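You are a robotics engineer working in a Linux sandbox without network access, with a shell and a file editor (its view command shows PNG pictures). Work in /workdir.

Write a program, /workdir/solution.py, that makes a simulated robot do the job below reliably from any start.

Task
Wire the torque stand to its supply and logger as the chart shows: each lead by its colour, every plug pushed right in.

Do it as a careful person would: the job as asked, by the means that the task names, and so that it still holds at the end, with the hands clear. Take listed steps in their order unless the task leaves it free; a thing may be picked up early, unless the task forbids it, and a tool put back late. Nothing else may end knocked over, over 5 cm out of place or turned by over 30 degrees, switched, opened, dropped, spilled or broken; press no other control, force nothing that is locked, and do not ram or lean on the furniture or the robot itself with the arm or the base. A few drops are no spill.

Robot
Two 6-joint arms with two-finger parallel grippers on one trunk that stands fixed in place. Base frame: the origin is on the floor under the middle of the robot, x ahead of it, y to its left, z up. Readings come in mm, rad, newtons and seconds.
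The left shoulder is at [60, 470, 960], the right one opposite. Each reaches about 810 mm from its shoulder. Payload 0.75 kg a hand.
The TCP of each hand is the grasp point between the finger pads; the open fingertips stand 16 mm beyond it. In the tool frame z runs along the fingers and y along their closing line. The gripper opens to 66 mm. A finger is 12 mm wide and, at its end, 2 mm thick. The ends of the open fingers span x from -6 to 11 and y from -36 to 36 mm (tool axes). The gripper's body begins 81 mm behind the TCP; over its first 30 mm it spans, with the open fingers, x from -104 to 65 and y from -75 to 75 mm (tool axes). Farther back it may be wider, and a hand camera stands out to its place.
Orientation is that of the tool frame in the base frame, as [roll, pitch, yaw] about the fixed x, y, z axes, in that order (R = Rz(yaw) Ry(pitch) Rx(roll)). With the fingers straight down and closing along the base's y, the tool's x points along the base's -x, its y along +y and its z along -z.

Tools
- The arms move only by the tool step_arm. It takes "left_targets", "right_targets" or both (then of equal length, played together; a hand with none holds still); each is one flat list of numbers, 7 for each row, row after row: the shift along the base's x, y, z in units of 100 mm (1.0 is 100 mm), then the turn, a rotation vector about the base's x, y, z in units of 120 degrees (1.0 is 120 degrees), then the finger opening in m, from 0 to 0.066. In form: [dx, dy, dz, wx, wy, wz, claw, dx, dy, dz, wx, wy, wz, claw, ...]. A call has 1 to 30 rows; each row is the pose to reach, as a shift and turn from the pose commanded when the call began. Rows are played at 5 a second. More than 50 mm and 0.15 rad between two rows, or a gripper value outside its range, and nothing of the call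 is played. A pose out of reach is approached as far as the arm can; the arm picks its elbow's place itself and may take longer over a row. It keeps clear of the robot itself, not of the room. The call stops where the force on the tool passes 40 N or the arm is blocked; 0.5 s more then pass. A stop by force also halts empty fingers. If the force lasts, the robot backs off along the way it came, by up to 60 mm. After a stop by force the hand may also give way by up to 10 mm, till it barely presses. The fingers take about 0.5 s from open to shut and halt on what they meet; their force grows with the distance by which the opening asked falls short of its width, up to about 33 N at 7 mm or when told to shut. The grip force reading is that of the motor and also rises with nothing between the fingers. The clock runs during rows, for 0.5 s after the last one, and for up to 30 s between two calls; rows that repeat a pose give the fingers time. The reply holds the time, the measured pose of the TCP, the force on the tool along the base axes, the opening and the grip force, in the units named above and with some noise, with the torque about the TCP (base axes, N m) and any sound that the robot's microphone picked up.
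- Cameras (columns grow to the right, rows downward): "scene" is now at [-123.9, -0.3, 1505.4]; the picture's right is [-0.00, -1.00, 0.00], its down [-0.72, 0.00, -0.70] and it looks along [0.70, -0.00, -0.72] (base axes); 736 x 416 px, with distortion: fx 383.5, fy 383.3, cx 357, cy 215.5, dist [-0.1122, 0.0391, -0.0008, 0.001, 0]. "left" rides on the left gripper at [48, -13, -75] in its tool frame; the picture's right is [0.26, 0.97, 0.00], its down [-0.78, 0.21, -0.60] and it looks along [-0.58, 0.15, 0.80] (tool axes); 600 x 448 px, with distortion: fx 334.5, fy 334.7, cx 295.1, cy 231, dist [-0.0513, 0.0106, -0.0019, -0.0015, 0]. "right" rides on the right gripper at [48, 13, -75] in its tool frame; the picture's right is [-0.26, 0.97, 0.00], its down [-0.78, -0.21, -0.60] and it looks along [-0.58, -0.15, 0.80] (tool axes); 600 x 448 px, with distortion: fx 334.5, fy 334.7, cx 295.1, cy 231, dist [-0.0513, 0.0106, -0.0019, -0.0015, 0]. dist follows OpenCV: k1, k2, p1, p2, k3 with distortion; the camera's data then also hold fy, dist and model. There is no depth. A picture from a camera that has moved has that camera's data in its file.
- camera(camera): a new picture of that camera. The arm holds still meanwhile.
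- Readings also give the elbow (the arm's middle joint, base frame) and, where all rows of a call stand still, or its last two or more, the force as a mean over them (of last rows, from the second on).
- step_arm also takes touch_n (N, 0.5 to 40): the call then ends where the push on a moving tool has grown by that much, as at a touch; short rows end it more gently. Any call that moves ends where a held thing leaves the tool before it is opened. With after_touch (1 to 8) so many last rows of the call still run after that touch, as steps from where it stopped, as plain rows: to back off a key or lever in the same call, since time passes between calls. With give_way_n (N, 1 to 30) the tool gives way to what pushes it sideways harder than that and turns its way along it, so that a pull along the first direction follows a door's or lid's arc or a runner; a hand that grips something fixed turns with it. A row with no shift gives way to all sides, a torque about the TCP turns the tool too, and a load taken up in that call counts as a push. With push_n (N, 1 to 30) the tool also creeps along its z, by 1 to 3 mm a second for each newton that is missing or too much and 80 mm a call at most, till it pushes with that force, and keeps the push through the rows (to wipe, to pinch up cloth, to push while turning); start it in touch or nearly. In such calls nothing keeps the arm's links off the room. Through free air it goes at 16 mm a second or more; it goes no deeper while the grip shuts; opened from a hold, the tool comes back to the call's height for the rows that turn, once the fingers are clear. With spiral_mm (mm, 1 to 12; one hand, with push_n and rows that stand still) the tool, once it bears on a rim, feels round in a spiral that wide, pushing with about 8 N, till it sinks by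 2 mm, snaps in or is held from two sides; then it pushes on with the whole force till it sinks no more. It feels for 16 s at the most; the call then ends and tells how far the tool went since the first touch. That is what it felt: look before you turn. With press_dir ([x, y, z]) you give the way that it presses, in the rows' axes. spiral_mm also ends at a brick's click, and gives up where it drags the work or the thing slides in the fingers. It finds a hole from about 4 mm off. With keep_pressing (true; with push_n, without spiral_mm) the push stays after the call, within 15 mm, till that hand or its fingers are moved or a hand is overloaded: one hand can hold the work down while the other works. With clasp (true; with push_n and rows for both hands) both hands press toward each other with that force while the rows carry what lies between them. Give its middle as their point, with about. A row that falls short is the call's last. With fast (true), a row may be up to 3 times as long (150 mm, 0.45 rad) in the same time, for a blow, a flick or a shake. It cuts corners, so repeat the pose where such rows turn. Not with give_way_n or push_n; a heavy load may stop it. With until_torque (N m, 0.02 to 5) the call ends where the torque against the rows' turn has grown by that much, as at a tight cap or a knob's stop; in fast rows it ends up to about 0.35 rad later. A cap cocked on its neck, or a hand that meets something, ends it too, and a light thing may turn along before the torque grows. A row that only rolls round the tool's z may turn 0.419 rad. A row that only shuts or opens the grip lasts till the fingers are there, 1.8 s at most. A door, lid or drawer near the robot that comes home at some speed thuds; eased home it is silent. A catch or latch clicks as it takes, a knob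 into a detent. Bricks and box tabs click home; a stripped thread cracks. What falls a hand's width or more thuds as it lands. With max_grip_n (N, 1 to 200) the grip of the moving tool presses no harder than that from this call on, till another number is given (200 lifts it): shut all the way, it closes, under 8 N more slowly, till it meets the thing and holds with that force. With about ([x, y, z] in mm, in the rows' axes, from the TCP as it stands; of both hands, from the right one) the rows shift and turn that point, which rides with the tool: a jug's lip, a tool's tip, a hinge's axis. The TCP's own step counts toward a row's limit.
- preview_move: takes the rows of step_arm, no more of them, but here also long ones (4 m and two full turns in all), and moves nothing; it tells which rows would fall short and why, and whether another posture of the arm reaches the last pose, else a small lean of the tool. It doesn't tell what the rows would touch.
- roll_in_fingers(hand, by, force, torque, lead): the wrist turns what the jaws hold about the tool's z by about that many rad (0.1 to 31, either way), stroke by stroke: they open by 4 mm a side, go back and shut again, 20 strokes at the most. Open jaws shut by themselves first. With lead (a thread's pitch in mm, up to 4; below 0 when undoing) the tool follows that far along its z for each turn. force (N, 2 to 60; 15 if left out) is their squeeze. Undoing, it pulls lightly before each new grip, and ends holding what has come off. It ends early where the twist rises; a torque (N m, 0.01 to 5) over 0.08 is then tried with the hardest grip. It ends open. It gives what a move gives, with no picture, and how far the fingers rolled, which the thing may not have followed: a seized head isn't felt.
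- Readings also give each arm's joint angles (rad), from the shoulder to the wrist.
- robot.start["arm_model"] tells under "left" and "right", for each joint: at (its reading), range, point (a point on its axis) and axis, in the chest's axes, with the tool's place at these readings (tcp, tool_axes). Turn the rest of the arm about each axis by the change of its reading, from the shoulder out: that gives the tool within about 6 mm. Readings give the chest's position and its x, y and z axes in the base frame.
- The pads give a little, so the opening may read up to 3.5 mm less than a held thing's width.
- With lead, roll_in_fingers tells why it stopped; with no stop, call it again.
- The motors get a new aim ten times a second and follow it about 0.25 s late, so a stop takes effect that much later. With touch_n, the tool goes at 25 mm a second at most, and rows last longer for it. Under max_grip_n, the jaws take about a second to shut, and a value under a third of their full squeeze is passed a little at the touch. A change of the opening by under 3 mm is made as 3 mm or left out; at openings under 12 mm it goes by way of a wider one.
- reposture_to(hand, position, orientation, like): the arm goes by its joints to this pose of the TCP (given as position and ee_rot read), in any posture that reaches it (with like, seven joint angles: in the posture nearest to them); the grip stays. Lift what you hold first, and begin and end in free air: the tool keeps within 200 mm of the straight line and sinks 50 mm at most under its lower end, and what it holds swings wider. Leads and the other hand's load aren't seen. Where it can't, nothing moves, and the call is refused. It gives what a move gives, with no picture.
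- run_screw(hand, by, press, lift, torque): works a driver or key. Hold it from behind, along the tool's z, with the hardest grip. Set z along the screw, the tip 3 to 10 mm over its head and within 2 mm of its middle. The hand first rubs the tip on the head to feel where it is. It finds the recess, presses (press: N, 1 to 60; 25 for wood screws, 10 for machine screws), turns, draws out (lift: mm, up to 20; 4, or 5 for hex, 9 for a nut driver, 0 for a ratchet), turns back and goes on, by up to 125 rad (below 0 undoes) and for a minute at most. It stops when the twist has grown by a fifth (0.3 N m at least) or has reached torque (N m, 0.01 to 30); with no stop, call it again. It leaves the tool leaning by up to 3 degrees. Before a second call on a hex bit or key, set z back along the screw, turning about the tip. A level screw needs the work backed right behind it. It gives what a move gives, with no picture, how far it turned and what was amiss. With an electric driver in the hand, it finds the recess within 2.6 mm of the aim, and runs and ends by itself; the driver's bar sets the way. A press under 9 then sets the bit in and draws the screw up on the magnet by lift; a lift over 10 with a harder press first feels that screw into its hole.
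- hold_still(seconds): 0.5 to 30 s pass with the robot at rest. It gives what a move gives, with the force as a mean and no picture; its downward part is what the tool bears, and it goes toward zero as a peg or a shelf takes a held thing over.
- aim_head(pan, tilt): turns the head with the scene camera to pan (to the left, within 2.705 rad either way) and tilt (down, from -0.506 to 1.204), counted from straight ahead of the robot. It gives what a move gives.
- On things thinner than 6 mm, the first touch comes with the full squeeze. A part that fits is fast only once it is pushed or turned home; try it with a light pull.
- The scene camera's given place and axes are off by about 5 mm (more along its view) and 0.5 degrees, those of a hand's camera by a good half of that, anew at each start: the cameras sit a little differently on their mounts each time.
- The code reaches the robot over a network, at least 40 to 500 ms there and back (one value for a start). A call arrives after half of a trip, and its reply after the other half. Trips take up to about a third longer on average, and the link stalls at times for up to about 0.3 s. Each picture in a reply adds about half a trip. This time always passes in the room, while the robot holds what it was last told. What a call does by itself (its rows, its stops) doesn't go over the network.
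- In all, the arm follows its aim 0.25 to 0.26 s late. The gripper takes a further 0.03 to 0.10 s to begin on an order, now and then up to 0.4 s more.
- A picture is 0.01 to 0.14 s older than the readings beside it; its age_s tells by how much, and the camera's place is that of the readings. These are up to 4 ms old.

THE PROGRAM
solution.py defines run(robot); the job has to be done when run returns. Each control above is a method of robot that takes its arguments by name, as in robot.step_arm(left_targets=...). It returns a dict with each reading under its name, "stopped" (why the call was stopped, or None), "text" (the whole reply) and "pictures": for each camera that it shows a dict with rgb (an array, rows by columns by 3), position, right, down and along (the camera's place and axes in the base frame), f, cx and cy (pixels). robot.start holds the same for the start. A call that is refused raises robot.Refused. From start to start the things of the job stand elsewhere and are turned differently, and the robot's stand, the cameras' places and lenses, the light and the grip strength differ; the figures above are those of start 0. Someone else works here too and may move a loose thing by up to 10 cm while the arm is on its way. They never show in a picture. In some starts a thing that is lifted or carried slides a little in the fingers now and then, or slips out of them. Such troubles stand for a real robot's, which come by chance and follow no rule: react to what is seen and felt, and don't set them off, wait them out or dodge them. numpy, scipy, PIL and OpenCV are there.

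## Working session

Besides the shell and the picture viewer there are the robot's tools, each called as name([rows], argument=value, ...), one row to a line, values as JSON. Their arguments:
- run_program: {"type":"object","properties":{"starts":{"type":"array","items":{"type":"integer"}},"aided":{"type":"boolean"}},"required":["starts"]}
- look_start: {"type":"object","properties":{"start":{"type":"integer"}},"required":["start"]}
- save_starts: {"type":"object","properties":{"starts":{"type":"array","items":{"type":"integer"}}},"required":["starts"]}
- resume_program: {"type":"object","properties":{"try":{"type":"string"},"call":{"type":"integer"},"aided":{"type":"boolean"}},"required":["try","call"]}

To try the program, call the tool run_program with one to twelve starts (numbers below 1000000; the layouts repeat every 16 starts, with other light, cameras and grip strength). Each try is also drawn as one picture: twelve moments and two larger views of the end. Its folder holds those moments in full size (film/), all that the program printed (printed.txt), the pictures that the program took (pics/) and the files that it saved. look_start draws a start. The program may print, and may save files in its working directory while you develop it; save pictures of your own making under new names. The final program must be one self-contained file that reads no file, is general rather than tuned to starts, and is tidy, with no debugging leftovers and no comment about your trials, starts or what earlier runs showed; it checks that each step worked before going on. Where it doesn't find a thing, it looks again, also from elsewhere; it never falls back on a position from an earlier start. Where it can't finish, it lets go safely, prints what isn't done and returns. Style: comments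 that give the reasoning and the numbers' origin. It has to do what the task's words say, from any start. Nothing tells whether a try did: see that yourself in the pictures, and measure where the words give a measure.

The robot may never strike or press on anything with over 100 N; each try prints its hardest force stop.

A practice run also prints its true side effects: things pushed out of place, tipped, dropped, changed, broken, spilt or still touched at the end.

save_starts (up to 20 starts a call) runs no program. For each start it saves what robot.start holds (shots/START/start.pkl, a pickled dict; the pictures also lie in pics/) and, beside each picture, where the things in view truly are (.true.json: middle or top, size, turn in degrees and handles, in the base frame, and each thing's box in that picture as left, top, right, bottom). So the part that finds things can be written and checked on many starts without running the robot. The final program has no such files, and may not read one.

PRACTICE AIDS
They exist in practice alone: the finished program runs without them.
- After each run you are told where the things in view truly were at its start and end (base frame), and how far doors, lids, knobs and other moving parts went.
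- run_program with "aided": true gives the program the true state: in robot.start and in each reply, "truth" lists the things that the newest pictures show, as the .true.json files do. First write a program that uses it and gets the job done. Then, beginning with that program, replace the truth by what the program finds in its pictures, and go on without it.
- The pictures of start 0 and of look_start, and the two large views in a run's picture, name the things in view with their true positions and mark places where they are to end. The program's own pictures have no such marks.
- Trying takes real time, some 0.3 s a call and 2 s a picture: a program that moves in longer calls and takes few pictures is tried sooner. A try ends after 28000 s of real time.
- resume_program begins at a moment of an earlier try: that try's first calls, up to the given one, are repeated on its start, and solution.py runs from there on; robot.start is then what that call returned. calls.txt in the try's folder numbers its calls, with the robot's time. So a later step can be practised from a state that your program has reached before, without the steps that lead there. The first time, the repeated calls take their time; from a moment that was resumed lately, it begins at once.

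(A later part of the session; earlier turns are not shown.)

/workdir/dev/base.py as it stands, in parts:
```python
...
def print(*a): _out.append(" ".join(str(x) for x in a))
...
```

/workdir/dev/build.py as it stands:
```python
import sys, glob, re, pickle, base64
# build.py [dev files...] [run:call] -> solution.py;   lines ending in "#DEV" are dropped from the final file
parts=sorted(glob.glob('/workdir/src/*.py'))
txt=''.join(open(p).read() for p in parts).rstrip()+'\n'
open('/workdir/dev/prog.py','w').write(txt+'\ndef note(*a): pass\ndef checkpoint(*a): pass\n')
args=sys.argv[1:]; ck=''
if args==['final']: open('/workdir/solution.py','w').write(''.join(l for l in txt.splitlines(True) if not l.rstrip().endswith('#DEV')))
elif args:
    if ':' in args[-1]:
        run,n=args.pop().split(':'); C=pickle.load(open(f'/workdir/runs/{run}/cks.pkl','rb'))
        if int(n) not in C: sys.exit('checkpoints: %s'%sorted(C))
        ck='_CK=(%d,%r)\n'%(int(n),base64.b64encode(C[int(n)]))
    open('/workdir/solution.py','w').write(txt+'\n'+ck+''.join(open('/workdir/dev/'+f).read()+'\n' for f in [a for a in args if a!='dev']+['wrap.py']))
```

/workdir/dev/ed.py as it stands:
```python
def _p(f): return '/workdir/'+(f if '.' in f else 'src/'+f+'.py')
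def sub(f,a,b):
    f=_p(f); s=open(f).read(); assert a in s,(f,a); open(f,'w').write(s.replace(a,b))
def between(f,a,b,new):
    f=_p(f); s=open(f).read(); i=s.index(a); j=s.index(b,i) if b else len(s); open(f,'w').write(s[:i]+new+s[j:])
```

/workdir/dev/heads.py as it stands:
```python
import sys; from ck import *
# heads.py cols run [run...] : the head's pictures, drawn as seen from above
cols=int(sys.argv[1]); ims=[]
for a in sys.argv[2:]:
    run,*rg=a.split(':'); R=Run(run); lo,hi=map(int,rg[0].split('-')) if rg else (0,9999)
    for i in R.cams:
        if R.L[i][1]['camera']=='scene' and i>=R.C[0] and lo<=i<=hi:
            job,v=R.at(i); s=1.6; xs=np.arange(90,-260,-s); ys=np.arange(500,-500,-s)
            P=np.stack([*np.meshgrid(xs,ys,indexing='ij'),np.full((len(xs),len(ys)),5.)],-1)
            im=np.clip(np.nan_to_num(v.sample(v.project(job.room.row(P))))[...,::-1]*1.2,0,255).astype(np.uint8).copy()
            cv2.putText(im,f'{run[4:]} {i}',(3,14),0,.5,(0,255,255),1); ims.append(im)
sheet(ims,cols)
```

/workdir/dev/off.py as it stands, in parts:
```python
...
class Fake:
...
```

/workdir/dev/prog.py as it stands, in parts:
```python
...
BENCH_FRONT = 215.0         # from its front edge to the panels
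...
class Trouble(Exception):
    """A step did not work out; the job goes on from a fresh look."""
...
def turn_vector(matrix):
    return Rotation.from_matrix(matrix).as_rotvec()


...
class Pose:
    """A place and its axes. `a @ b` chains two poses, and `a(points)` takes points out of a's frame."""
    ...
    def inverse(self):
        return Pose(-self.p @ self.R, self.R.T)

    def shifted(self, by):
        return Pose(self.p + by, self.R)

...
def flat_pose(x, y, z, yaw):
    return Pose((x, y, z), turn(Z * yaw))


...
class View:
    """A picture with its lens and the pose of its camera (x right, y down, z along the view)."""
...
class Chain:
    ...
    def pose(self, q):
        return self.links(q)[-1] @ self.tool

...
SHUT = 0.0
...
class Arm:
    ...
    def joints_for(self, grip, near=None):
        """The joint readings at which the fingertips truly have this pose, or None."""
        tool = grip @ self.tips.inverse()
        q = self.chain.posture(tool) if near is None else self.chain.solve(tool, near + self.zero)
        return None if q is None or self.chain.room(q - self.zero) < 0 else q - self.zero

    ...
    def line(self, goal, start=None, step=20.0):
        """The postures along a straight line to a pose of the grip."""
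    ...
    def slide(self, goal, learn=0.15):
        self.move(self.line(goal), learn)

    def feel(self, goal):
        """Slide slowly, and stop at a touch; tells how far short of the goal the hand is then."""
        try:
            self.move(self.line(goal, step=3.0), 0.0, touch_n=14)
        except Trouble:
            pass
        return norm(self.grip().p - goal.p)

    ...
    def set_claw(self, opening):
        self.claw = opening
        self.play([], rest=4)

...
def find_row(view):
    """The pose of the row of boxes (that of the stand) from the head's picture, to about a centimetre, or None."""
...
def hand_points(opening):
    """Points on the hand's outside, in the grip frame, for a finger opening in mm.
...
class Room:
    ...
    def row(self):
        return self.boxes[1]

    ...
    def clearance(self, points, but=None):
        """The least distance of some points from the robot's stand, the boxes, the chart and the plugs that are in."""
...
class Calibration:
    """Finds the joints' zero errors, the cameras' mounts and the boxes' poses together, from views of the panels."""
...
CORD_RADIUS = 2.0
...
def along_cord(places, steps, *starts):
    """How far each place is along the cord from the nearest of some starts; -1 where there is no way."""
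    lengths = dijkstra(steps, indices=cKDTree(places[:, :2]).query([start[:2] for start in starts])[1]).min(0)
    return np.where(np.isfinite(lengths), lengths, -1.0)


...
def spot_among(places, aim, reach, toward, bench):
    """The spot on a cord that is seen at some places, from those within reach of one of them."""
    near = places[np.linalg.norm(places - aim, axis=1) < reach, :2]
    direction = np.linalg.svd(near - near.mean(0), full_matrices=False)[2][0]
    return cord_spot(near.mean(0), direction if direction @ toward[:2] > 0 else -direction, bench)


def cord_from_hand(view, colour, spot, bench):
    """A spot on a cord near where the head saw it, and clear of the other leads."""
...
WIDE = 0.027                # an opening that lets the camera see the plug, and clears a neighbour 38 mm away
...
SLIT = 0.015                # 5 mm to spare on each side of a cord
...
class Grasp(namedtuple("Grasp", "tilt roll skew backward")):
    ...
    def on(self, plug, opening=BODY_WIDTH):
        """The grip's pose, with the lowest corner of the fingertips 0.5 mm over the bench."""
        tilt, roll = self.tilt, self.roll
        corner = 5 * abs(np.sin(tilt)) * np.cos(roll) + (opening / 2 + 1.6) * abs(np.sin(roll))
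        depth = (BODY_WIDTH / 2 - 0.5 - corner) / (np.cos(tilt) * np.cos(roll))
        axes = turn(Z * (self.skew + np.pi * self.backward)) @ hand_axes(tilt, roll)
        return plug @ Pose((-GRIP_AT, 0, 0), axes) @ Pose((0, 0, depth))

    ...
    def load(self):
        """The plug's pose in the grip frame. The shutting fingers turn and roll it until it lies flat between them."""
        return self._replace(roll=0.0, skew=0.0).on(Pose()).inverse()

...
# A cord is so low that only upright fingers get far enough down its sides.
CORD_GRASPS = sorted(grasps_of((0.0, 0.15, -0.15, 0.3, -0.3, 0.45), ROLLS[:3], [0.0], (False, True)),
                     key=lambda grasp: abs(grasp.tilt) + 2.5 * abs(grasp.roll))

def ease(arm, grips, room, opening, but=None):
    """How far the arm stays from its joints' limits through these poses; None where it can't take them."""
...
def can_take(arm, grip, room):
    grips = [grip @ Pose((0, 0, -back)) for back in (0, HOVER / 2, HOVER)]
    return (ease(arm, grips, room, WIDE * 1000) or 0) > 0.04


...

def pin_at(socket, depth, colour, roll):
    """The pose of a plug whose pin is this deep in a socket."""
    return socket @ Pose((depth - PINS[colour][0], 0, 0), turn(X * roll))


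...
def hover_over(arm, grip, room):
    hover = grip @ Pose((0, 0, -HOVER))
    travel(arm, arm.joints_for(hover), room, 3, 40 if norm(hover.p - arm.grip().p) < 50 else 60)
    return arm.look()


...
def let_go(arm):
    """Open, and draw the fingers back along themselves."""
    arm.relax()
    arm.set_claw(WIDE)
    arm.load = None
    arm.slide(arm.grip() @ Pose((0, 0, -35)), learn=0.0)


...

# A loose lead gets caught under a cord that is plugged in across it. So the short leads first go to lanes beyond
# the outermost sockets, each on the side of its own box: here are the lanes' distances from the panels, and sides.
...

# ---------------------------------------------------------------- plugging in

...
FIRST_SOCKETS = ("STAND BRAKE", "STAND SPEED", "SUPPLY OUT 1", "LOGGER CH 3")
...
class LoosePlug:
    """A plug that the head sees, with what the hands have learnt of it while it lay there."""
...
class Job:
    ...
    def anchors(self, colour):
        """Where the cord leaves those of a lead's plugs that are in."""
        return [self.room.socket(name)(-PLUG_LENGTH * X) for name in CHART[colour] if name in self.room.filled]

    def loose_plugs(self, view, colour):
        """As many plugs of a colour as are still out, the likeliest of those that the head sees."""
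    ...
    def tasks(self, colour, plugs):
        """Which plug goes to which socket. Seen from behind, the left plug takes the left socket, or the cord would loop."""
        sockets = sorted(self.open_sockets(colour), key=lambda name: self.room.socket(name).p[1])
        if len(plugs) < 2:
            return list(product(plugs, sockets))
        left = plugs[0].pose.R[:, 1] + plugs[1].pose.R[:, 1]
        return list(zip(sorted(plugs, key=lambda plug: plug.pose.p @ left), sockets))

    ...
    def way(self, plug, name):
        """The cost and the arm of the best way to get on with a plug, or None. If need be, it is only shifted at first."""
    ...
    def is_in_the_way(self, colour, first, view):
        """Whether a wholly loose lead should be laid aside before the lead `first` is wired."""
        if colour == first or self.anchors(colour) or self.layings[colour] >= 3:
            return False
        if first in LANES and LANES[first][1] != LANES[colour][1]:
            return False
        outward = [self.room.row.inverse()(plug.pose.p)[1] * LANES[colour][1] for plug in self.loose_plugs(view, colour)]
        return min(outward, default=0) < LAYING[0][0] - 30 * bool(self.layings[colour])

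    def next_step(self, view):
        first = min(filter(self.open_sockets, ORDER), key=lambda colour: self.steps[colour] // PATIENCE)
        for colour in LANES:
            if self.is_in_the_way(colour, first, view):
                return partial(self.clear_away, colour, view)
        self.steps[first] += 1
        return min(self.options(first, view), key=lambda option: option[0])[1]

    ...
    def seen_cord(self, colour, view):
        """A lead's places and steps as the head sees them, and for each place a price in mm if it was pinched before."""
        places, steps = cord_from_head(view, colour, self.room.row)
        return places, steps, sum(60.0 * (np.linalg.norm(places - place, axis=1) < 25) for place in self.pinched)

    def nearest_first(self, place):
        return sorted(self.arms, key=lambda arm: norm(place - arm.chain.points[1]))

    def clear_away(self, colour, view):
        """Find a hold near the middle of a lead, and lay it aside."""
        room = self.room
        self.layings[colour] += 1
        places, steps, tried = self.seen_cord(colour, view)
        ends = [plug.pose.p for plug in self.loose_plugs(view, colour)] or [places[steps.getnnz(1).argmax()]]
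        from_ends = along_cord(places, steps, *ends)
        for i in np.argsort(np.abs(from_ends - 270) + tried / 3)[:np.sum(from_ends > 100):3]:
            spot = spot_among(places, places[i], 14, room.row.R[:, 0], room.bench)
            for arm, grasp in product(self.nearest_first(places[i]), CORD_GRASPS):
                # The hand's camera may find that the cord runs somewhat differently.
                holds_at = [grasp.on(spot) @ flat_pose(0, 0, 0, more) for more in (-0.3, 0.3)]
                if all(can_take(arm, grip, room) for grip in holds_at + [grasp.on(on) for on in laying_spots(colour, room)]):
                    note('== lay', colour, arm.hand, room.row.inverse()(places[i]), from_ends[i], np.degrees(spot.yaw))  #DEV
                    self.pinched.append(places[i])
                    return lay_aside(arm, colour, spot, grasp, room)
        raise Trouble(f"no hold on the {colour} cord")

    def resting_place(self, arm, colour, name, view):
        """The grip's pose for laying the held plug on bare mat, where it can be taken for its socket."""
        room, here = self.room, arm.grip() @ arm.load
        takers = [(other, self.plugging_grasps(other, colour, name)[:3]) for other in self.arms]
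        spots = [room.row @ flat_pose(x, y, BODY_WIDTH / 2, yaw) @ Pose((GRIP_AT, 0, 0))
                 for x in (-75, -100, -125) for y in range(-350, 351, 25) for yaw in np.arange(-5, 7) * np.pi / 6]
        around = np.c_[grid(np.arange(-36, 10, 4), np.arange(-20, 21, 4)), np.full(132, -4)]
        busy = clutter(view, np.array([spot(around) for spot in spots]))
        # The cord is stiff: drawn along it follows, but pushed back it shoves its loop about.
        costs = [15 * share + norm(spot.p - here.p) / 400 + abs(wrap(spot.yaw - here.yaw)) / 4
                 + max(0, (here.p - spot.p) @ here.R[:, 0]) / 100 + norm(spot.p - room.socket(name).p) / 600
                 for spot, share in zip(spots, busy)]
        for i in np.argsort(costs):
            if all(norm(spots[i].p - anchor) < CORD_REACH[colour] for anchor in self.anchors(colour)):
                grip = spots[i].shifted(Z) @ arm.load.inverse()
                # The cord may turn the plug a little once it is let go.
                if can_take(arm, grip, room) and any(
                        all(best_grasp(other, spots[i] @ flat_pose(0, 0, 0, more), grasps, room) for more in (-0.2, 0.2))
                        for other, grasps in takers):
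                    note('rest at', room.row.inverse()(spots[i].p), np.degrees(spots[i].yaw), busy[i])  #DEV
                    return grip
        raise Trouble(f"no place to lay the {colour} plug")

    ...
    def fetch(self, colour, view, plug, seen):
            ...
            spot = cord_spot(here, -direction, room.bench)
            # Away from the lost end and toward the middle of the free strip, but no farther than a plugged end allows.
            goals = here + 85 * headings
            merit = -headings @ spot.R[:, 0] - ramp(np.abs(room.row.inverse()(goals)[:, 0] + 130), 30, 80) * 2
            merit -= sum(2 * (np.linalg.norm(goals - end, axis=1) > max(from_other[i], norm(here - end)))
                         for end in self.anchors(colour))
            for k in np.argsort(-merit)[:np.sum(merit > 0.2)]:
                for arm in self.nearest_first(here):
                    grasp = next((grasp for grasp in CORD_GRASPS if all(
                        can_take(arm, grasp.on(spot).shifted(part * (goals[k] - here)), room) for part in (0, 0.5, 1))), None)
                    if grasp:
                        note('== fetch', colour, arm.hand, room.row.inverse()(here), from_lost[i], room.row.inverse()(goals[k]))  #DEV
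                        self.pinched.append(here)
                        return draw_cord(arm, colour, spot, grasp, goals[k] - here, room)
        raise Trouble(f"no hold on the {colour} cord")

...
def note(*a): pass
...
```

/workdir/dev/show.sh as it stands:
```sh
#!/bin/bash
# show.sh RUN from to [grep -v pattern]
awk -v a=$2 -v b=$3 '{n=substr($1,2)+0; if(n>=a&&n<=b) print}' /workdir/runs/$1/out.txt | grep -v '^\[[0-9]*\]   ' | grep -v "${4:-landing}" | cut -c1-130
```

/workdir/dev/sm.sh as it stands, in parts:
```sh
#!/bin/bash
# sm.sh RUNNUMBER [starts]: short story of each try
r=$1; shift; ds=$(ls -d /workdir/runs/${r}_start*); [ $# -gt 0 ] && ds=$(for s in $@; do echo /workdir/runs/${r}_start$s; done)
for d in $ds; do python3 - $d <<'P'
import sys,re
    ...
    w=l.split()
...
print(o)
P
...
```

View /workdir/tmp/a.png

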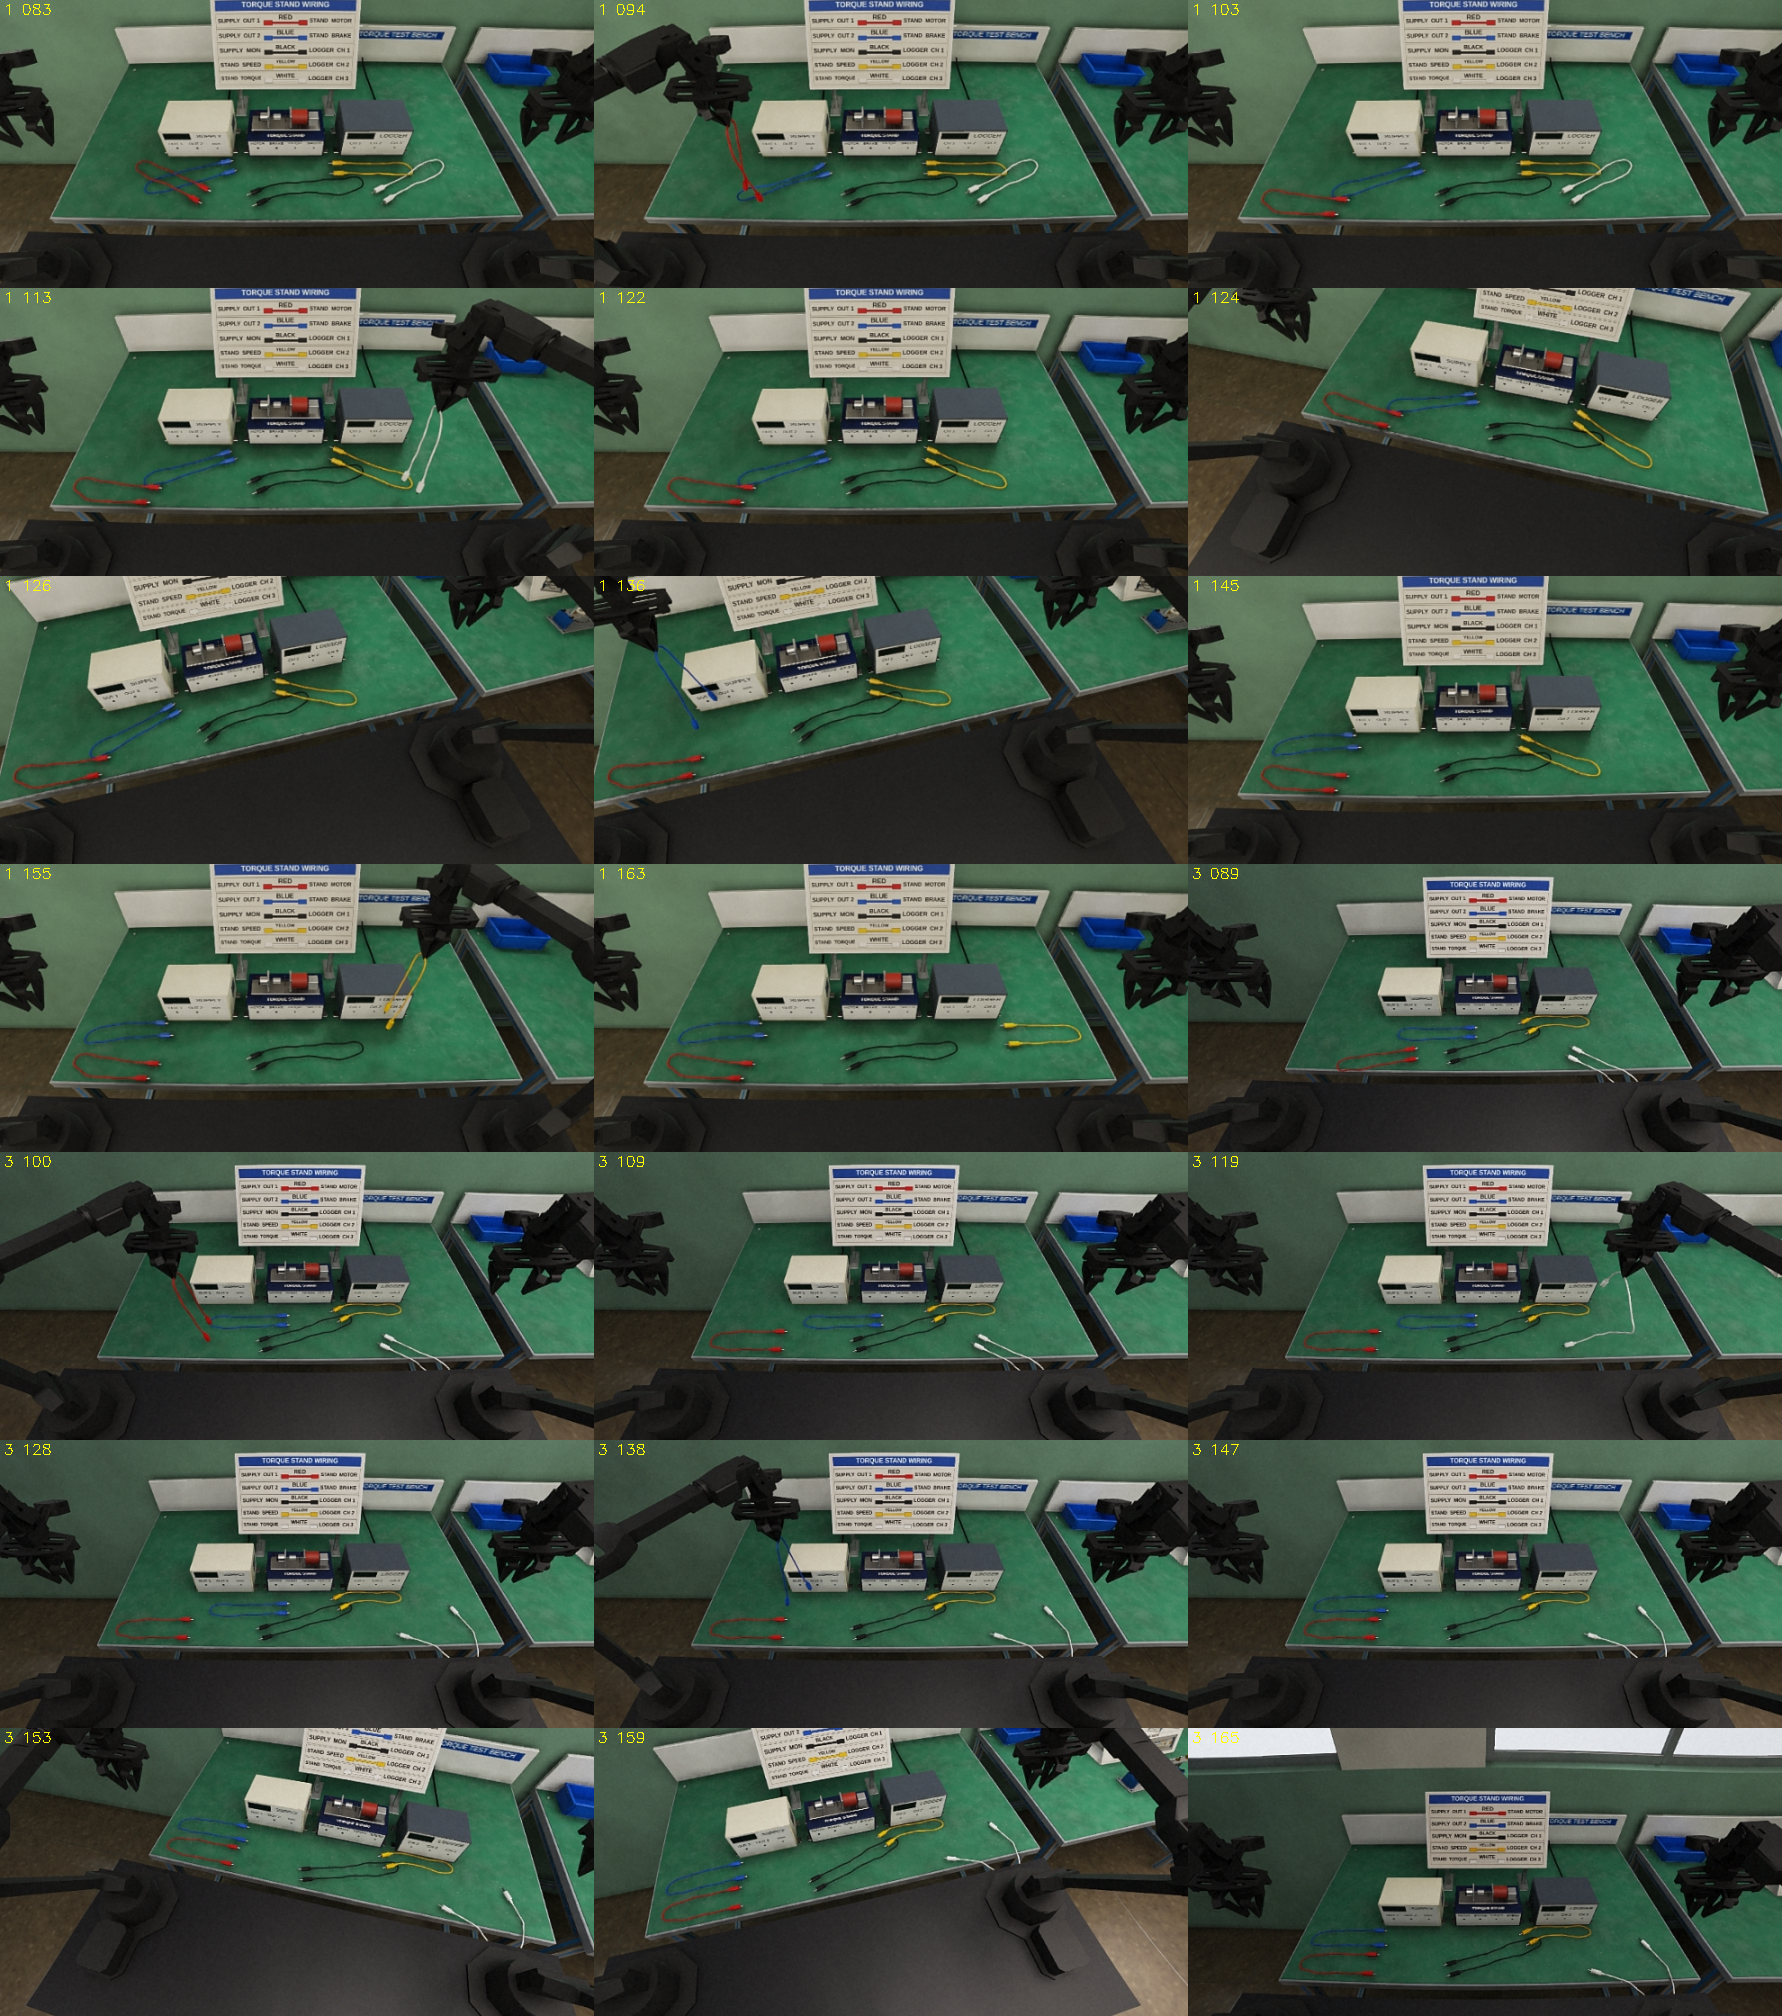

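```bash
cd /workdir; cat > /tmp/e.py <<'E'
from ed import *
sub('80_plan','''ROLLS[:3], [0.0], (False, True)),
                     key=lambda grasp: abs(grasp.tilt) + 2.5 * abs(grasp.roll))''','''ROLLS[:3], (0.0, 0.4, -0.4), (False, True)),
                     key=lambda grasp: abs(grasp.tilt) + 2.5 * abs(grasp.roll) + abs(grasp.skew) + 0.1 * grasp.backward)''')
sub('80_plan','''def pin_at(''','''def cord_grip(arm, spot, route, room, like=None):
    """The best grip on a cord from which the arm can go a route, or None. Each step of the route moves the first pose."""
    for grasp in CORD_GRASPS:
        grip = grasp.on(spot, 2 * CORD_RADIUS)
        if like is None or grip.R[:, 0] @ like.R[:, 0] > 0:
            if can_take(arm, grip, room) and (ease(arm, [move @ grip for move in [Pose()] + route], room, WIDE * 1000) or 0) > 0.04:
                return grip
    return None


def pin_at(''')
between('85_hand','# A loose lead gets caught','# ---------------------------------------------------------------- plugging in','''# A loose lead gets caught under a cord that is plugged in across it. So the four short leads first go to lanes beyond
# the outermost sockets, each on the side of its own box. A lane is given by the place of the lead's bend in the
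# stand's frame and the heading from its plugs to that bend. The inner leads slant back round the boxes' corners,
# which leaves the outer ones 60 mm from the bench's edge.
LANES = {"red": flat_pose(-120, 590, 0, np.pi / 2), "white": flat_pose(-120, -590, 0, -np.pi / 2),
         "blue": flat_pose(85, 600, 0, 1.05), "yellow": flat_pose(85, -600, 0, -1.05)}
HALF_LEAD = 258.0           # along a short lead from a plug's face to the bend in its middle


def laying_route(lead, lane):
    """Up until the lead hangs free, then down along the lane. Going a little farther out than down draws it straight."""
    return [lane @ Pose((-short, 0, up)) @ lead.inverse() for short, up in ((290, 300), (275, 255), (130, 140), (10, 25), (0, 2))]


def drawing_route(pull):
    """Lifted a little on the way, a cord comes over the others and over the bench's edge."""
    return [Pose(part * pull + up * Z) for part, up in ((0.1, 35), (0.5, 50), (1.0, 8))]


def pinch(arm, colour, spot, route, room):
    """Take a cord where the grip of a plug at `spot` would be. Gives the grip's pose."""
    arm.claw = WIDE
    grip = cord_grip(arm, spot, route, room)
    spot = cord_from_hand(hover_over(arm, grip, room), colour, spot, room.bench)
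    first = grip  #DEV
    grip = cord_grip(arm, spot, route, room, like=grip)
    if grip is None:
        raise Trouble(f"the {arm.hand} hand can't get at the {colour} cord")
    arm.claw = SLIT
    arm.slide(grip @ Pose((0, 0, -30)))
    if arm.feel(grip.shifted(2 * Z)) > 5:
        raise Trouble(f"something is in the way beside the {colour} cord")
    arm.slide(grip.shifted(-Z), learn=0.0)          # the fingertips just brush the mat
    arm.set_claw(SHUT)
    note('cord', arm.width, arm.grip().p - grip.p, arm.force, 'moved', grip.p - first.p, np.degrees(turn_vector(grip.R @ first.R.T)), 'z', grip.R[:, 2])  #DEV
    if not 1.5 < arm.width < 4.5:
        raise Trouble(f"the fingers missed the {colour} cord or caught more than it")
    return grip


def move_cord(arm, colour, spot, route, room):
    """Take a cord along a route. One that is plugged in somewhere is moved slowly, and no farther once it is taut."""
    grip = pinch(arm, colour, spot, route, room)
    if colour in room.filled.values():
        for move in route:
            if arm.feel(move @ grip) > 8:
                break
    else:
        path = arm.line(grip @ Pose((0, 0, -30)))
        for move in route:
            path += arm.line(move @ grip, path[-1])
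        arm.move(path)
    let_go(arm)


''')
between('90_job','    def clear_away(','    def resting_place','''    def clear_away(self, colour, view):
        """Lay a lead in its lane. If there is no hold near its bend, draw it toward the middle of the free strip first."""
        room = self.room
        self.layings[colour] += 1
        places, steps, tried = self.seen_cord(colour, view)
        ends = [plug.pose.p for plug in self.loose_plugs(view, colour)] or [places[steps.getnnz(1).argmax()]]
        from_ends = along_cord(places, steps, *ends)
        from_bend = np.abs(from_ends - HALF_LEAD)
        bend = places[from_bend < from_bend.min() + 20].mean(0)
        heading = bend - places[from_ends >= 0].mean(0)
        lead = flat_pose(*bend[:2], room.bench, np.arctan2(heading[1], heading[0]))
        inward = room.row.R[:, 0] * np.sign(-BENCH_FRONT / 2 - room.row.inverse()(bend)[0])
        for i in np.argsort(from_bend + tried / 3)[:np.sum(from_ends > 70):5]:
            spot = spot_among(places, places[i], 14, room.row.R[:, 0], room.bench)
            route = laying_route(lead, room.row @ LANES[colour]) if from_bend[i] < 50 else drawing_route(inward * (
                30 + 0.6 * from_bend[i]))
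            for arm in self.nearest_first(places[i]):
                # The head's picture may be some millimetres off.
                if all(cord_grip(arm, spot.shifted(-error * inward), route, room) for error in (5, 0)):
                    note('== lay', colour, arm.hand, room.row.inverse()(places[i]), from_ends[i], np.degrees(spot.yaw), np.degrees(lead.yaw), len(route))  #DEV
                    self.pinched.append(places[i])
                    return move_cord(arm, colour, spot, route, room)
        raise Trouble(f"no hold on the {colour} cord")

''')
between('90_job','''                    grasp = next((grasp for grasp in CORD_GRASPS''','''        raise Trouble(f"no hold on the {colour} cord")

    def park''','''                    if cord_grip(arm, spot, drawing_route(goals[k] - here), room):
                        note('== fetch', colour, arm.hand, room.row.inverse()(here), from_lost[i], room.row.inverse()(goals[k]))  #DEV
                        self.pinched.append(here)
                        return move_cord(arm, colour, spot, drawing_route(goals[k] - here), room)
''')
between('90_job','        if colour == first or self.anchors','    def next_step','''        side = np.sign(LANES[colour].p[1])
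        if colour == first or self.anchors(colour) or self.layings[colour] >= 4 or (first in LANES and LANES[first].p[1] * side < 0):
            return False
        outward = [self.room.row.inverse()(plug.pose.p)[1] * side for plug in self.loose_plugs(view, colour)]
        return min(outward, default=0) < 300 or not self.layings[colour]

''')
E
cd dev; PYTHONPATH=$PYTHONPATH:. python3 /tmp/e.py; cd ..; python3 dev/build.py
cat > dev/u3.py <<'E'
from off import *
import time
# dry run of the planning for laying aside, on the start pictures
got=[]
def mc(arm,colour,spot,route,room):
    g=cord_grip(arm,spot,route,room); got.append('%s%s n%d z%.2f,%.2f d%.0f'%(colour[:3],arm.hand[0],len(route),*g.R[:2,2],last[4]))
    path=[arm.joints_for(g)]
    for m in route: path+=arm.line(m@g,path[-1])
    got[-1]+=' c%.0f'%min(room.clearance(arm.grip(q)(hand_points(4))) for q in path)
def nt(*a):
    global last; last=a
prog.move_cord=mc; prog.note=nt
for s in map(int,sys.argv[1:]) if sys.argv[1:] else range(16):
    st=pickle.load(open(f'shots/{s}/start.pkl','rb')); v=View(st['pictures']['scene']); row=find_row(v)
    job=Job(Fake(st)); job.room=Calibration(job.arms,row).room; got.clear(); t=time.time()
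    for c in LANES:
        try: job.clear_away(c,v)
        except Trouble as e: print(s,e)
    out=[]; t=time.time()-t
    for c,lane in LANES.items():
        ps=[LoosePlug(c,row@lane@flat_pose(-235,d,6.5,np.pi)) for d in (-30,30)]
        for p,name in job.tasks(c,ps):
            w=job.way(p,name); out.append(('%.1f%s'%(w[0],w[1].hand[0]) if w else 'None')+'*'*(name in FIRST_SOCKETS))
    print(s,' | '.join(got),' '.join(out),'%.1f'%t)
E
PYTHONPATH=$PYTHONPATH:dev python3 dev/u3.py
```

```text
0 redl n5 z0.00,0.00 d258 c71 | whir n5 z0.00,0.00 d253 c29 | blul n5 z0.42,0.11 d257 c16 | yelr n5 z0.15,0.03 d244 c12 0.6l 0.5l* 0.5r* 0.7r 0.6l* 0.5l 0.6r 0.7r* 2.4
1 redl n5 z0.00,0.00 d256 c11 | whir n5 z0.00,0.00 d253 c24 | blul n5 z0.00,0.00 d258 c49 | yelr n5 z0.15,0.02 d240 c12 0.6l 0.5l* 0.5r* 0.6r 0.6l* 0.5l 0.5r 0.6r* 1.9
2 redl n5 z0.00,0.00 d232 c54 | whir n5 z0.00,0.00 d248 c62 | blul n5 z0.10,0.11 d248 c3 | yelr n5 z0.28,0.10 d250 c8 0.6l 0.5l* 0.6r* 1.7r 0.6l* 0.5l 0.6r 0.7r* 2.3
3 redl n5 z0.00,0.00 d253 c26 | whir n3 z0.00,0.00 d116 c8 | blul n5 z0.15,0.01 d258 c13 | yelr n5 z0.26,0.13 d246 c4 0.6l 0.5l* 0.5r* 0.6r 0.7l* 0.5l 0.5r 0.6r* 2.2
4 redl n5 z0.00,0.00 d254 c81 | whir n5 z0.00,0.00 d256 c92 | blul n5 z0.00,0.00 d258 c24 | yelr n5 z0.06,0.14 d250 c8 0.6l 0.5l* 0.5r* 0.7r 0.6l* 0.5l 0.5r 0.6r* 1.9
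5 redl n5 z0.00,0.00 d256 c108 | whir n5 z0.00,0.00 d249 c17 | blul n5 z0.15,0.01 d258 c6 | yelr n5 z0.13,0.07 d258 c8 0.7l 0.5l* 0.5r* 0.6r 0.7l* 0.6l 0.5r 0.6r* 2.0
6 redl n5 z0.00,0.00 d248 c33 | whir n5 z0.00,0.00 d258 c26 | blul n5 z0.00,0.00 d254 c3 | yelr n5 z0.00,0.00 d258 c18 0.6l 0.5l* 0.5r* 0.7r 0.7l* 0.5l 0.5r 0.6r* 2.3
7 redl n5 z-0.28,-0.08 d255 c5 | whir n5 z0.00,0.00 d256 c58 | blul n5 z0.15,0.01 d258 c4 | yelr n5 z0.45,0.05 d244 c13 0.5l 0.4l* 0.5r* 0.6r 0.6l* 0.4l 0.5r 0.6r* 2.6
8 redl n5 z0.00,0.00 d253 c58 | whir n5 z0.00,0.00 d259 c106 | blul n5 z0.00,0.00 d258 c30 | yelr n5 z0.00,0.00 d247 c27 0.6l 0.5l* 0.5r* 0.7r 0.7l* 0.5l 0.5r 0.6r* 2.3
9 redl n5 z0.00,0.00 d256 c45 | whir n5 z0.00,0.00 d255 c82 | blul n5 z0.15,-0.02 d258 c6 | yelr n5 z0.11,0.10 d252 c9 0.5l 0.5l* 0.5r* 0.7r 0.6l* 0.5l 0.6r 0.7r* 2.2
10 redl n5 z0.00,0.00 d255 c64 | whir n5 z0.00,0.00 d252 c93 | blul n5 z0.14,0.06 d258 c5 | yelr n5 z0.00,0.00 d249 c47 0.6l 0.5l* 0.5r* 0.6r 0.6l* 0.5l 0.5r 0.6r* 2.2
11 redl n5 z0.00,0.00 d254 c39 | whir n5 z0.00,0.00 d250 c46 | blul n5 z0.32,0.07 d256 c6 | yelr n5 z0.15,0.03 d239 c12 0.6l 0.4l* 0.4r* 0.6r 0.6l* 0.4l 0.5r 0.6r* 2.2
12 redl n3 z0.00,0.00 d202 c11 | whir n5 z0.00,0.00 d253 c52 | blul n5 z0.29,0.07 d258 c8 | yelr n5 z0.14,0.04 d240 c8 0.6l 0.5l* 0.5r* 0.6r 0.6l* 0.5l 0.5r 0.6r* 1.8
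13 redl n5 z0.00,0.00 d254 c82 | whir n5 z0.00,0.00 d253 c109 | blul n5 z0.15,0.00 d258 c8 | yelr n5 z0.06,-0.13 d254 c60 0.7l 0.5l* 0.5r* 0.7r 0.7l* 0.6l 0.5r 0.6r* 2.1
14 redl n5 z0.00,0.00 d251 c59 | whir n5 z0.00,0.00 d251 c65 | blul n5 z0.15,-0.00 d257 c9 | yelr n5 z0.11,0.28 d241 c3 0.6l 0.5l* 0.5r* 0.6r 0.6l* 0.5l 0.5r 0.6r* 2.1
15 redl n5 z0.12,-0.08 d252 c15 | whir n5 z0.00,0.00 d251 c26 | blul n5 z0.15,-0.02 d258 c8 | yelr n5 z0.15,-0.01 d245 c15 0.6l 0.5l* 0.5r* 0.6r 0.6l* 0.5l 0.5r 0.6r* 2.1
```

```bash
cd /workdir; python3 dev/build.py dev
```

```text
(no output)
```

run_program(starts=[1,3])

```text
start 1: the program ran to its end; ended at 1161 s after 596 calls; force stops 0; side effects: none; picture: runs/026_start1/film.png
truly, at the start (base frame, mm): red lead middle [401.0, 355.0, 744.0]; red plug middle [323.0, 248.0, 747.0], turned -30.0 degrees; red plug middle [361.0, 228.0, 747.0], turned -30.0 degrees; blue lead middle [391.0, 300.0, 743.0]; blue plug middle [414.0, 163.0, 746.0], turned 18.0 degrees; blue plug middle [451.0, 178.0, 746.0], turned 13.0 degrees; black lead middle [365.0, -84.0, 742.0]; black plug middle [315.0, 67.0, 746.0], turned 27.0 degrees; black plug middle [349.0, 84.0, 746.0], turned 27.0 degrees; yellow lead middle [425.0, -278.0, 744.0]; yellow plug middle [408.0, -150.0, 746.0], turned 2.0 degrees; yellow plug middle [446.0, -150.0, 746.0], turned -1.0 degrees; white lead middle [400.0, -384.0, 744.0]; white plug middle [320.0, -278.0, 746.0], turned 32.0 degrees; white plug middle [353.0, -258.0, 746.0], turned 28.0 degrees
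truly, at the end (base frame, mm): red lead middle [344.0, 201.0, 761.0]; red plug middle [459.0, 81.0, 781.0], turned 90.0 degrees; red plug middle [459.0, 320.0, 782.0], turned 90.0 degrees; blue lead middle [338.0, 144.0, 758.0]; blue plug middle [459.0, 27.0, 782.0], turned 89.0 degrees; blue plug middle [459.0, 260.0, 782.0], turned 90.0 degrees; black lead middle [338.0, 2.0, 759.0]; black plug middle [462.0, 200.0, 782.0], turned -101.0 degrees; black plug middle [462.0, -200.0, 782.0], turned -90.0 degrees; yellow lead middle [343.0, -170.0, 760.0]; yellow plug middle [462.0, -81.0, 782.0], turned -90.0 degrees; yellow plug middle [462.0, -260.0, 782.0], turned -90.0 degrees; white lead middle [354.0, -175.0, 765.0]; white plug middle [462.0, -27.0, 782.0], turned -90.0 degrees; white plug middle [462.0, -320.0, 782.0], turned -90.0 degrees
all five leads are wired

start 3: the program ran to its end; ended at 1276 s after 612 calls; force stops 0; side effects: none; picture: runs/026_start3/film.png
truly, at the start (base frame, mm): red lead middle [294.0, 325.0, 743.0]; red plug middle [299.0, 193.0, 746.0], turned 10.0 degrees; red plug middle [336.0, 199.0, 746.0], turned 10.0 degrees; blue lead middle [399.0, 145.0, 743.0]; blue plug middle [383.0, 8.0, 746.0], turned 1.0 degrees; blue plug middle [421.0, 9.0, 746.0], turned 1.0 degrees; black lead middle [368.0, -94.0, 742.0]; black plug middle [295.0, 57.0, 746.0], turned 19.0 degrees; black plug middle [330.0, 69.0, 746.0], turned 19.0 degrees; yellow lead middle [451.0, -307.0, 743.0]; yellow plug middle [407.0, -194.0, 747.0], turned 30.0 degrees; yellow plug middle [448.0, -176.0, 746.0], turned 28.0 degrees; white lead middle [252.0, -433.0, 730.0]; white plug middle [301.0, -309.0, 747.0], turned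 -33.0 degrees; white plug middle [333.0, -330.0, 746.0], turned -34.0 degrees
truly, at the end (base frame, mm): red lead middle [344.0, 150.0, 761.0]; red plug middle [459.0, 31.0, 782.0], turned 90.0 degrees; red plug middle [459.0, 270.0, 781.0], turned 90.0 degrees; blue lead middle [362.0, 94.0, 764.0]; blue plug middle [459.0, -23.0, 782.0], turned 82.0 degrees; blue plug middle [459.0, 210.0, 782.0], turned 91.0 degrees; black lead middle [338.0, -50.0, 755.0]; black plug middle [462.0, 150.0, 782.0], turned -90.0 degrees; black plug middle [462.0, -250.0, 782.0], turned -90.0 degrees; yellow lead middle [345.0, -211.0, 758.0]; yellow plug middle [462.0, -131.0, 782.0], turned -90.0 degrees; yellow plug middle [462.0, -310.0, 782.0], turned -90.0 degrees; white lead middle [356.0, -224.0, 763.0]; white plug middle [462.0, -77.0, 782.0], turned -90.0 degrees; white plug middle [462.0, -370.0, 782.0], turned -90.0 degrees
all five leads are wired
```

```bash
cd /workdir; dev/sm.sh 026; sed -i 's/s=1.6; xs=np.arange(90,-260,-s); ys=np.arange(500,-500,-s)/s=2.9; xs=np.arange(130,-250,-s); ys=np.arange(660,-660,-s)/' dev/heads.py; PYTHONPATH=$PYTHONPATH:dev python3 dev/heads.py 4 026_start1 026_start3
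```

```text
026_start1: [62]^red [77]^whi [92]^blu [107]^yel «the fingers missed the yellow cord or caught more than it» [120]^yel [135]blaR+ [179]blaL+ [222]bluL+ [263]bluLs+ [305]yelR+ [348]yelR «something is in the way beside the yellow plug» [363]yelR «something is in the way beside the yellow plug» [376]yelRs+ [416]redL+ [455]redL+ [494]whiR+ [534]whiR+ «all five leads are wired»
026_start3: [64]^red [79]^whi [93]^whi [108]^blu [123]^yel [138]blaL+ [181]blaR+ [222]bluL STOP[232] «the left arm was stopped: stopped in row 5 (left hand): the held thing left the tool; the commanded pose is now the measured one» [239]bluL+ [281]bluL+ [321]yelR+ [362]yelR «the right hand can't get at the yellow plug»
  [368] fetch yellow right [-45 -338 2.] 49.68 [-118.69 -295.63 2 ] [384]yelR+ [425]redL+ [468]redL+ [506]whiR+ [547]whiR+ «all five leads are wired»
```

View /workdir/tmp/a.png

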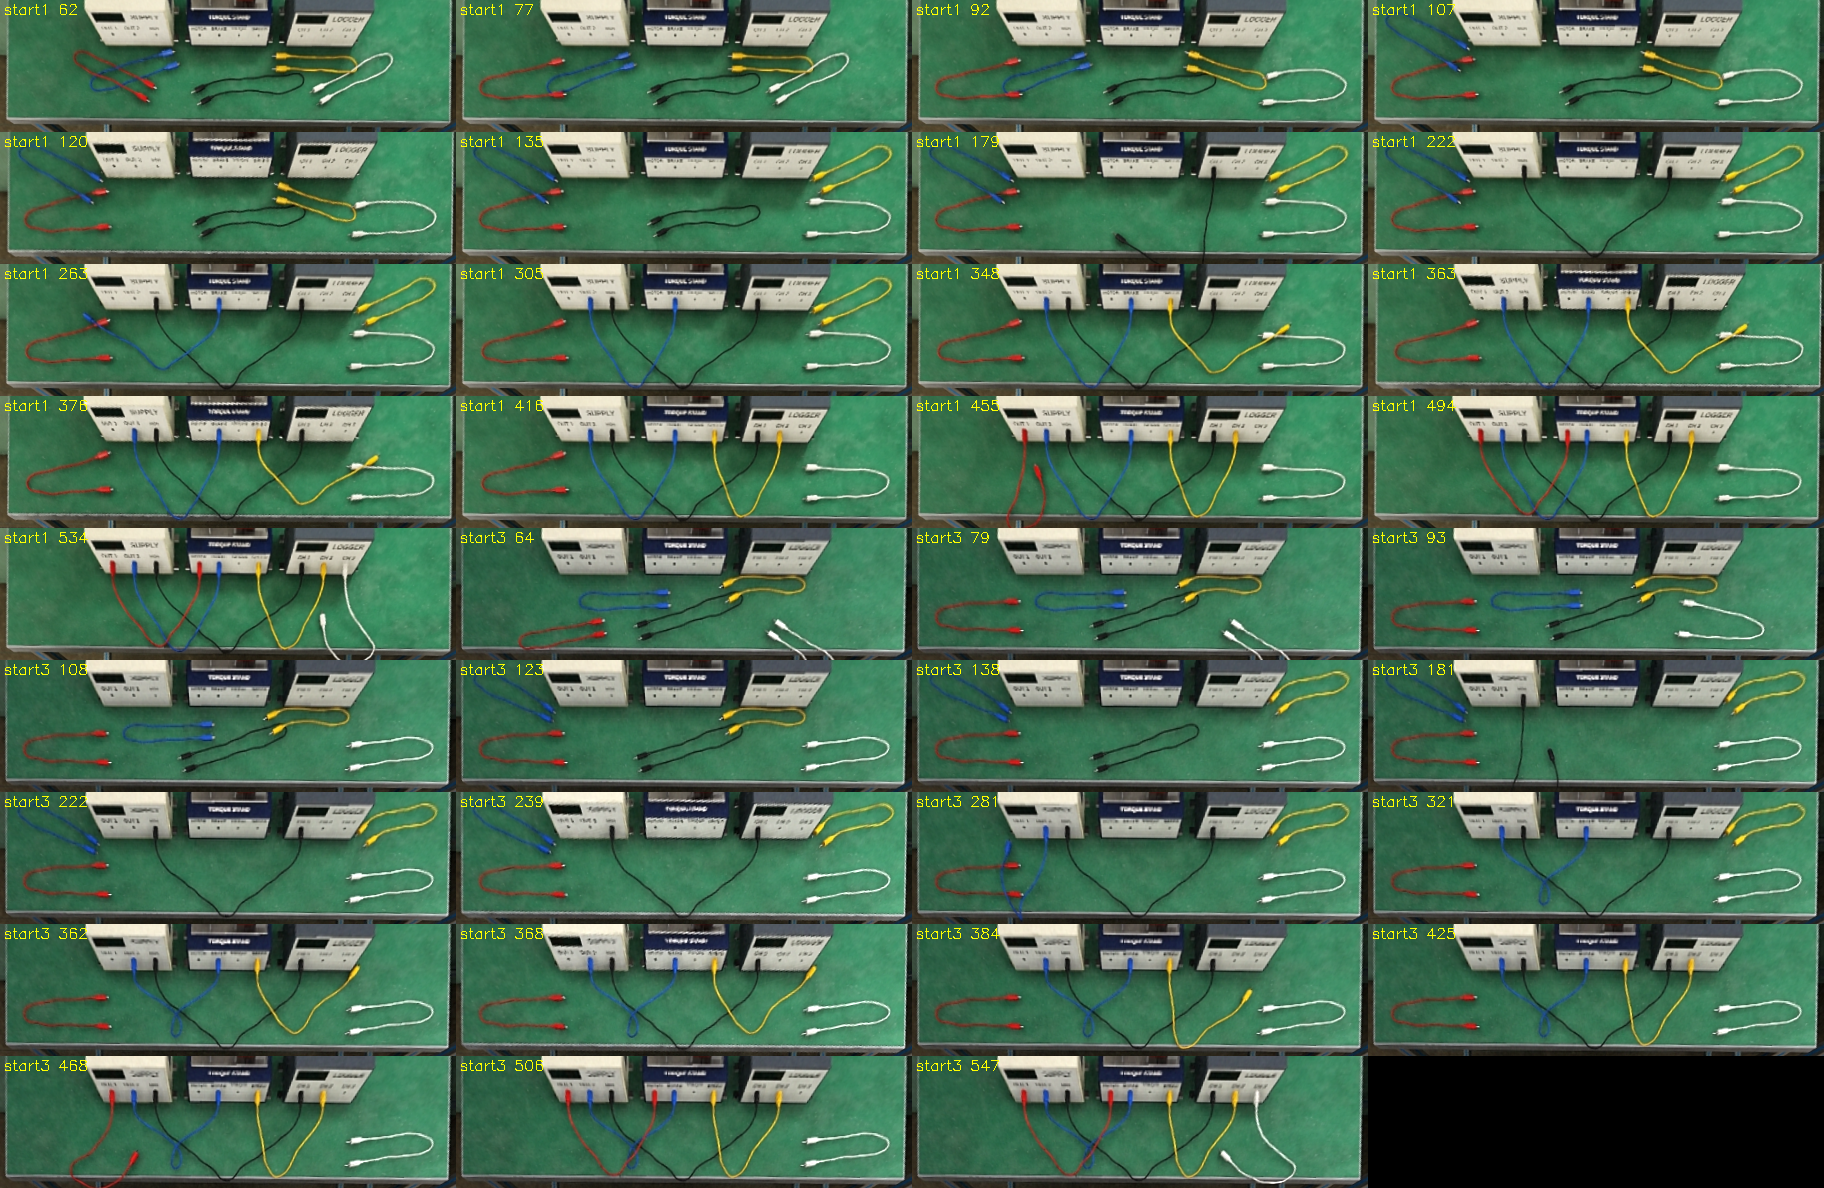

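```bash
cd /workdir; dev/show.sh 026_start1 100 130; dev/show.sh 026_start1 345 390 'landing\|marks'; dev/show.sh 026_start3 222 250 'landing\|marks'; python3 dev/v.py 026_start1 0.6 5 0,0,600,448 109 349-354 377-387 026_start3 223-231 363-371
```

```text
[107] == lay yellow right [-107. -368.    2.] 242.02 -2.06 -108.20 5
[111] STOPPED stopped in row 12 (right hand): the force on the tool changed by as much as was asked; the commanded pose now lies o
[113] cord 0.00 [5.87 1.93 4.06] [-2.31 -0.76  2.81] moved [8.24 2.61 0.  ] [0.   0.   5.16] z [ 0.15  0.01 -0.99]
[113] PRINT the fingers missed the yellow cord or caught more than it; looking again
[120] == lay yellow right [-107. -372.    2.] 243.77 -2.67 -107.87 5
[126] cord 3.20 [ 0.57  0.69 -0.87] [-2.57 -0.7   2.15] moved [9.1  6.85 0.  ] [-0.   -0.   11.55] z [ 0.15  0.02 -0.99]
[348] == yellow right LOGGER CH 2 [ -55.  -420.     6.5] -54.00
[350] hover [-5.79  3.65  0.  ] -0.49 (0.38, 0.0, 0.0, False)
[352] hover [ 0.15 -0.06  0.  ] 0.16 (0.3, 0.0, 0.0, False)
[354] near [-0.52  1.63 -0.26] 1.00 z 8.23 offset 0
[356] STOPPED stopped in row 6 (right hand): the force on the tool changed by as much as was asked; the commanded pose now lies on
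[356] PRINT something is in the way beside the yellow plug; looking again
[363] == yellow right LOGGER CH 2 [ -55.41 -413.28    6.5 ] -54.34
[365] hover [-0.19 -0.02  0.  ] 0.07 (0.3, 0.0, 0.0, False)
[367] near [-0.45  1.18 -0.2 ] 1.00 z 8.21 offset 0
[369] STOPPED stopped in row 6 (right hand): the force on the tool changed by as much as was asked; the commanded pose now lies on
[369] PRINT something is in the way beside the yellow plug; looking again
[376] == yellow right LOGGER CH 2 [ -55.55 -413.15    6.5 ] -54.26
[378] hover [0.12 0.17 0.  ] 0.00 (0.3, 0.0, 0.0, False)
[380] near [-0.61  1.37 -0.23] 1.00 z 8.30 offset 0
[383] down [0.37 1.71 0.84] [0.5  0.46 2.03]
[384] shut 12.60
[386] load [ 0.01  0.1  -0.01] [0.63 0.35 2.22] 0.55  12.60
[386] covering []
[388] slid? 0.48 0.67 [-1.62  0.05 -0.21] [ 0.31  6.32 -1.54]
[388] load [-1.62  0.05 -0.21] [ 0.31  6.32 -1.54] 0.67 SLID 12.40
[390] load [-0.12 -0.   -0.25] [ 0.45  0.36 -0.  ] 0.70  12.40
[222] == blue left STAND BRAKE [-35.  400.    6.5] -114.00
[224] hover [4.33 1.29 0.  ] -0.00 (0.38, 0.0, 0.0, False)
[226] near [-0.05 -0.21 -1.07] 0.96 z 5.72 offset 6
[230] down [0.76 0.52 1.38] [-3.32  0.98  2.11]
[231] shut 12.00
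[232] STOPPED stopped in row 5 (left hand): the held thing left the tool; the commanded pose is now the measured one
[232] PRINT the left arm was stopped: stopped in row 5 (left hand): the held thing left the tool; the commanded pose is now the me
[239] == blue left SUPPLY OUT 2 [-13.  388.    6.5] -132.00
[241] hover [-4.71  5.28  0.  ] 6.74 (0.48, 0.0, 0.2, False)
[243] near [-0.73 -0.18 -1.03] 0.99 z 5.95 offset 0
[246] down [-0.2   0.49 -0.15] [ 0.06 -0.13  1.49]
[247] shut 12.00
[249] load [-0.38 -0.12 -0.76] [0.31 0.53 0.01] 0.79  12.00
[249] covering []
```

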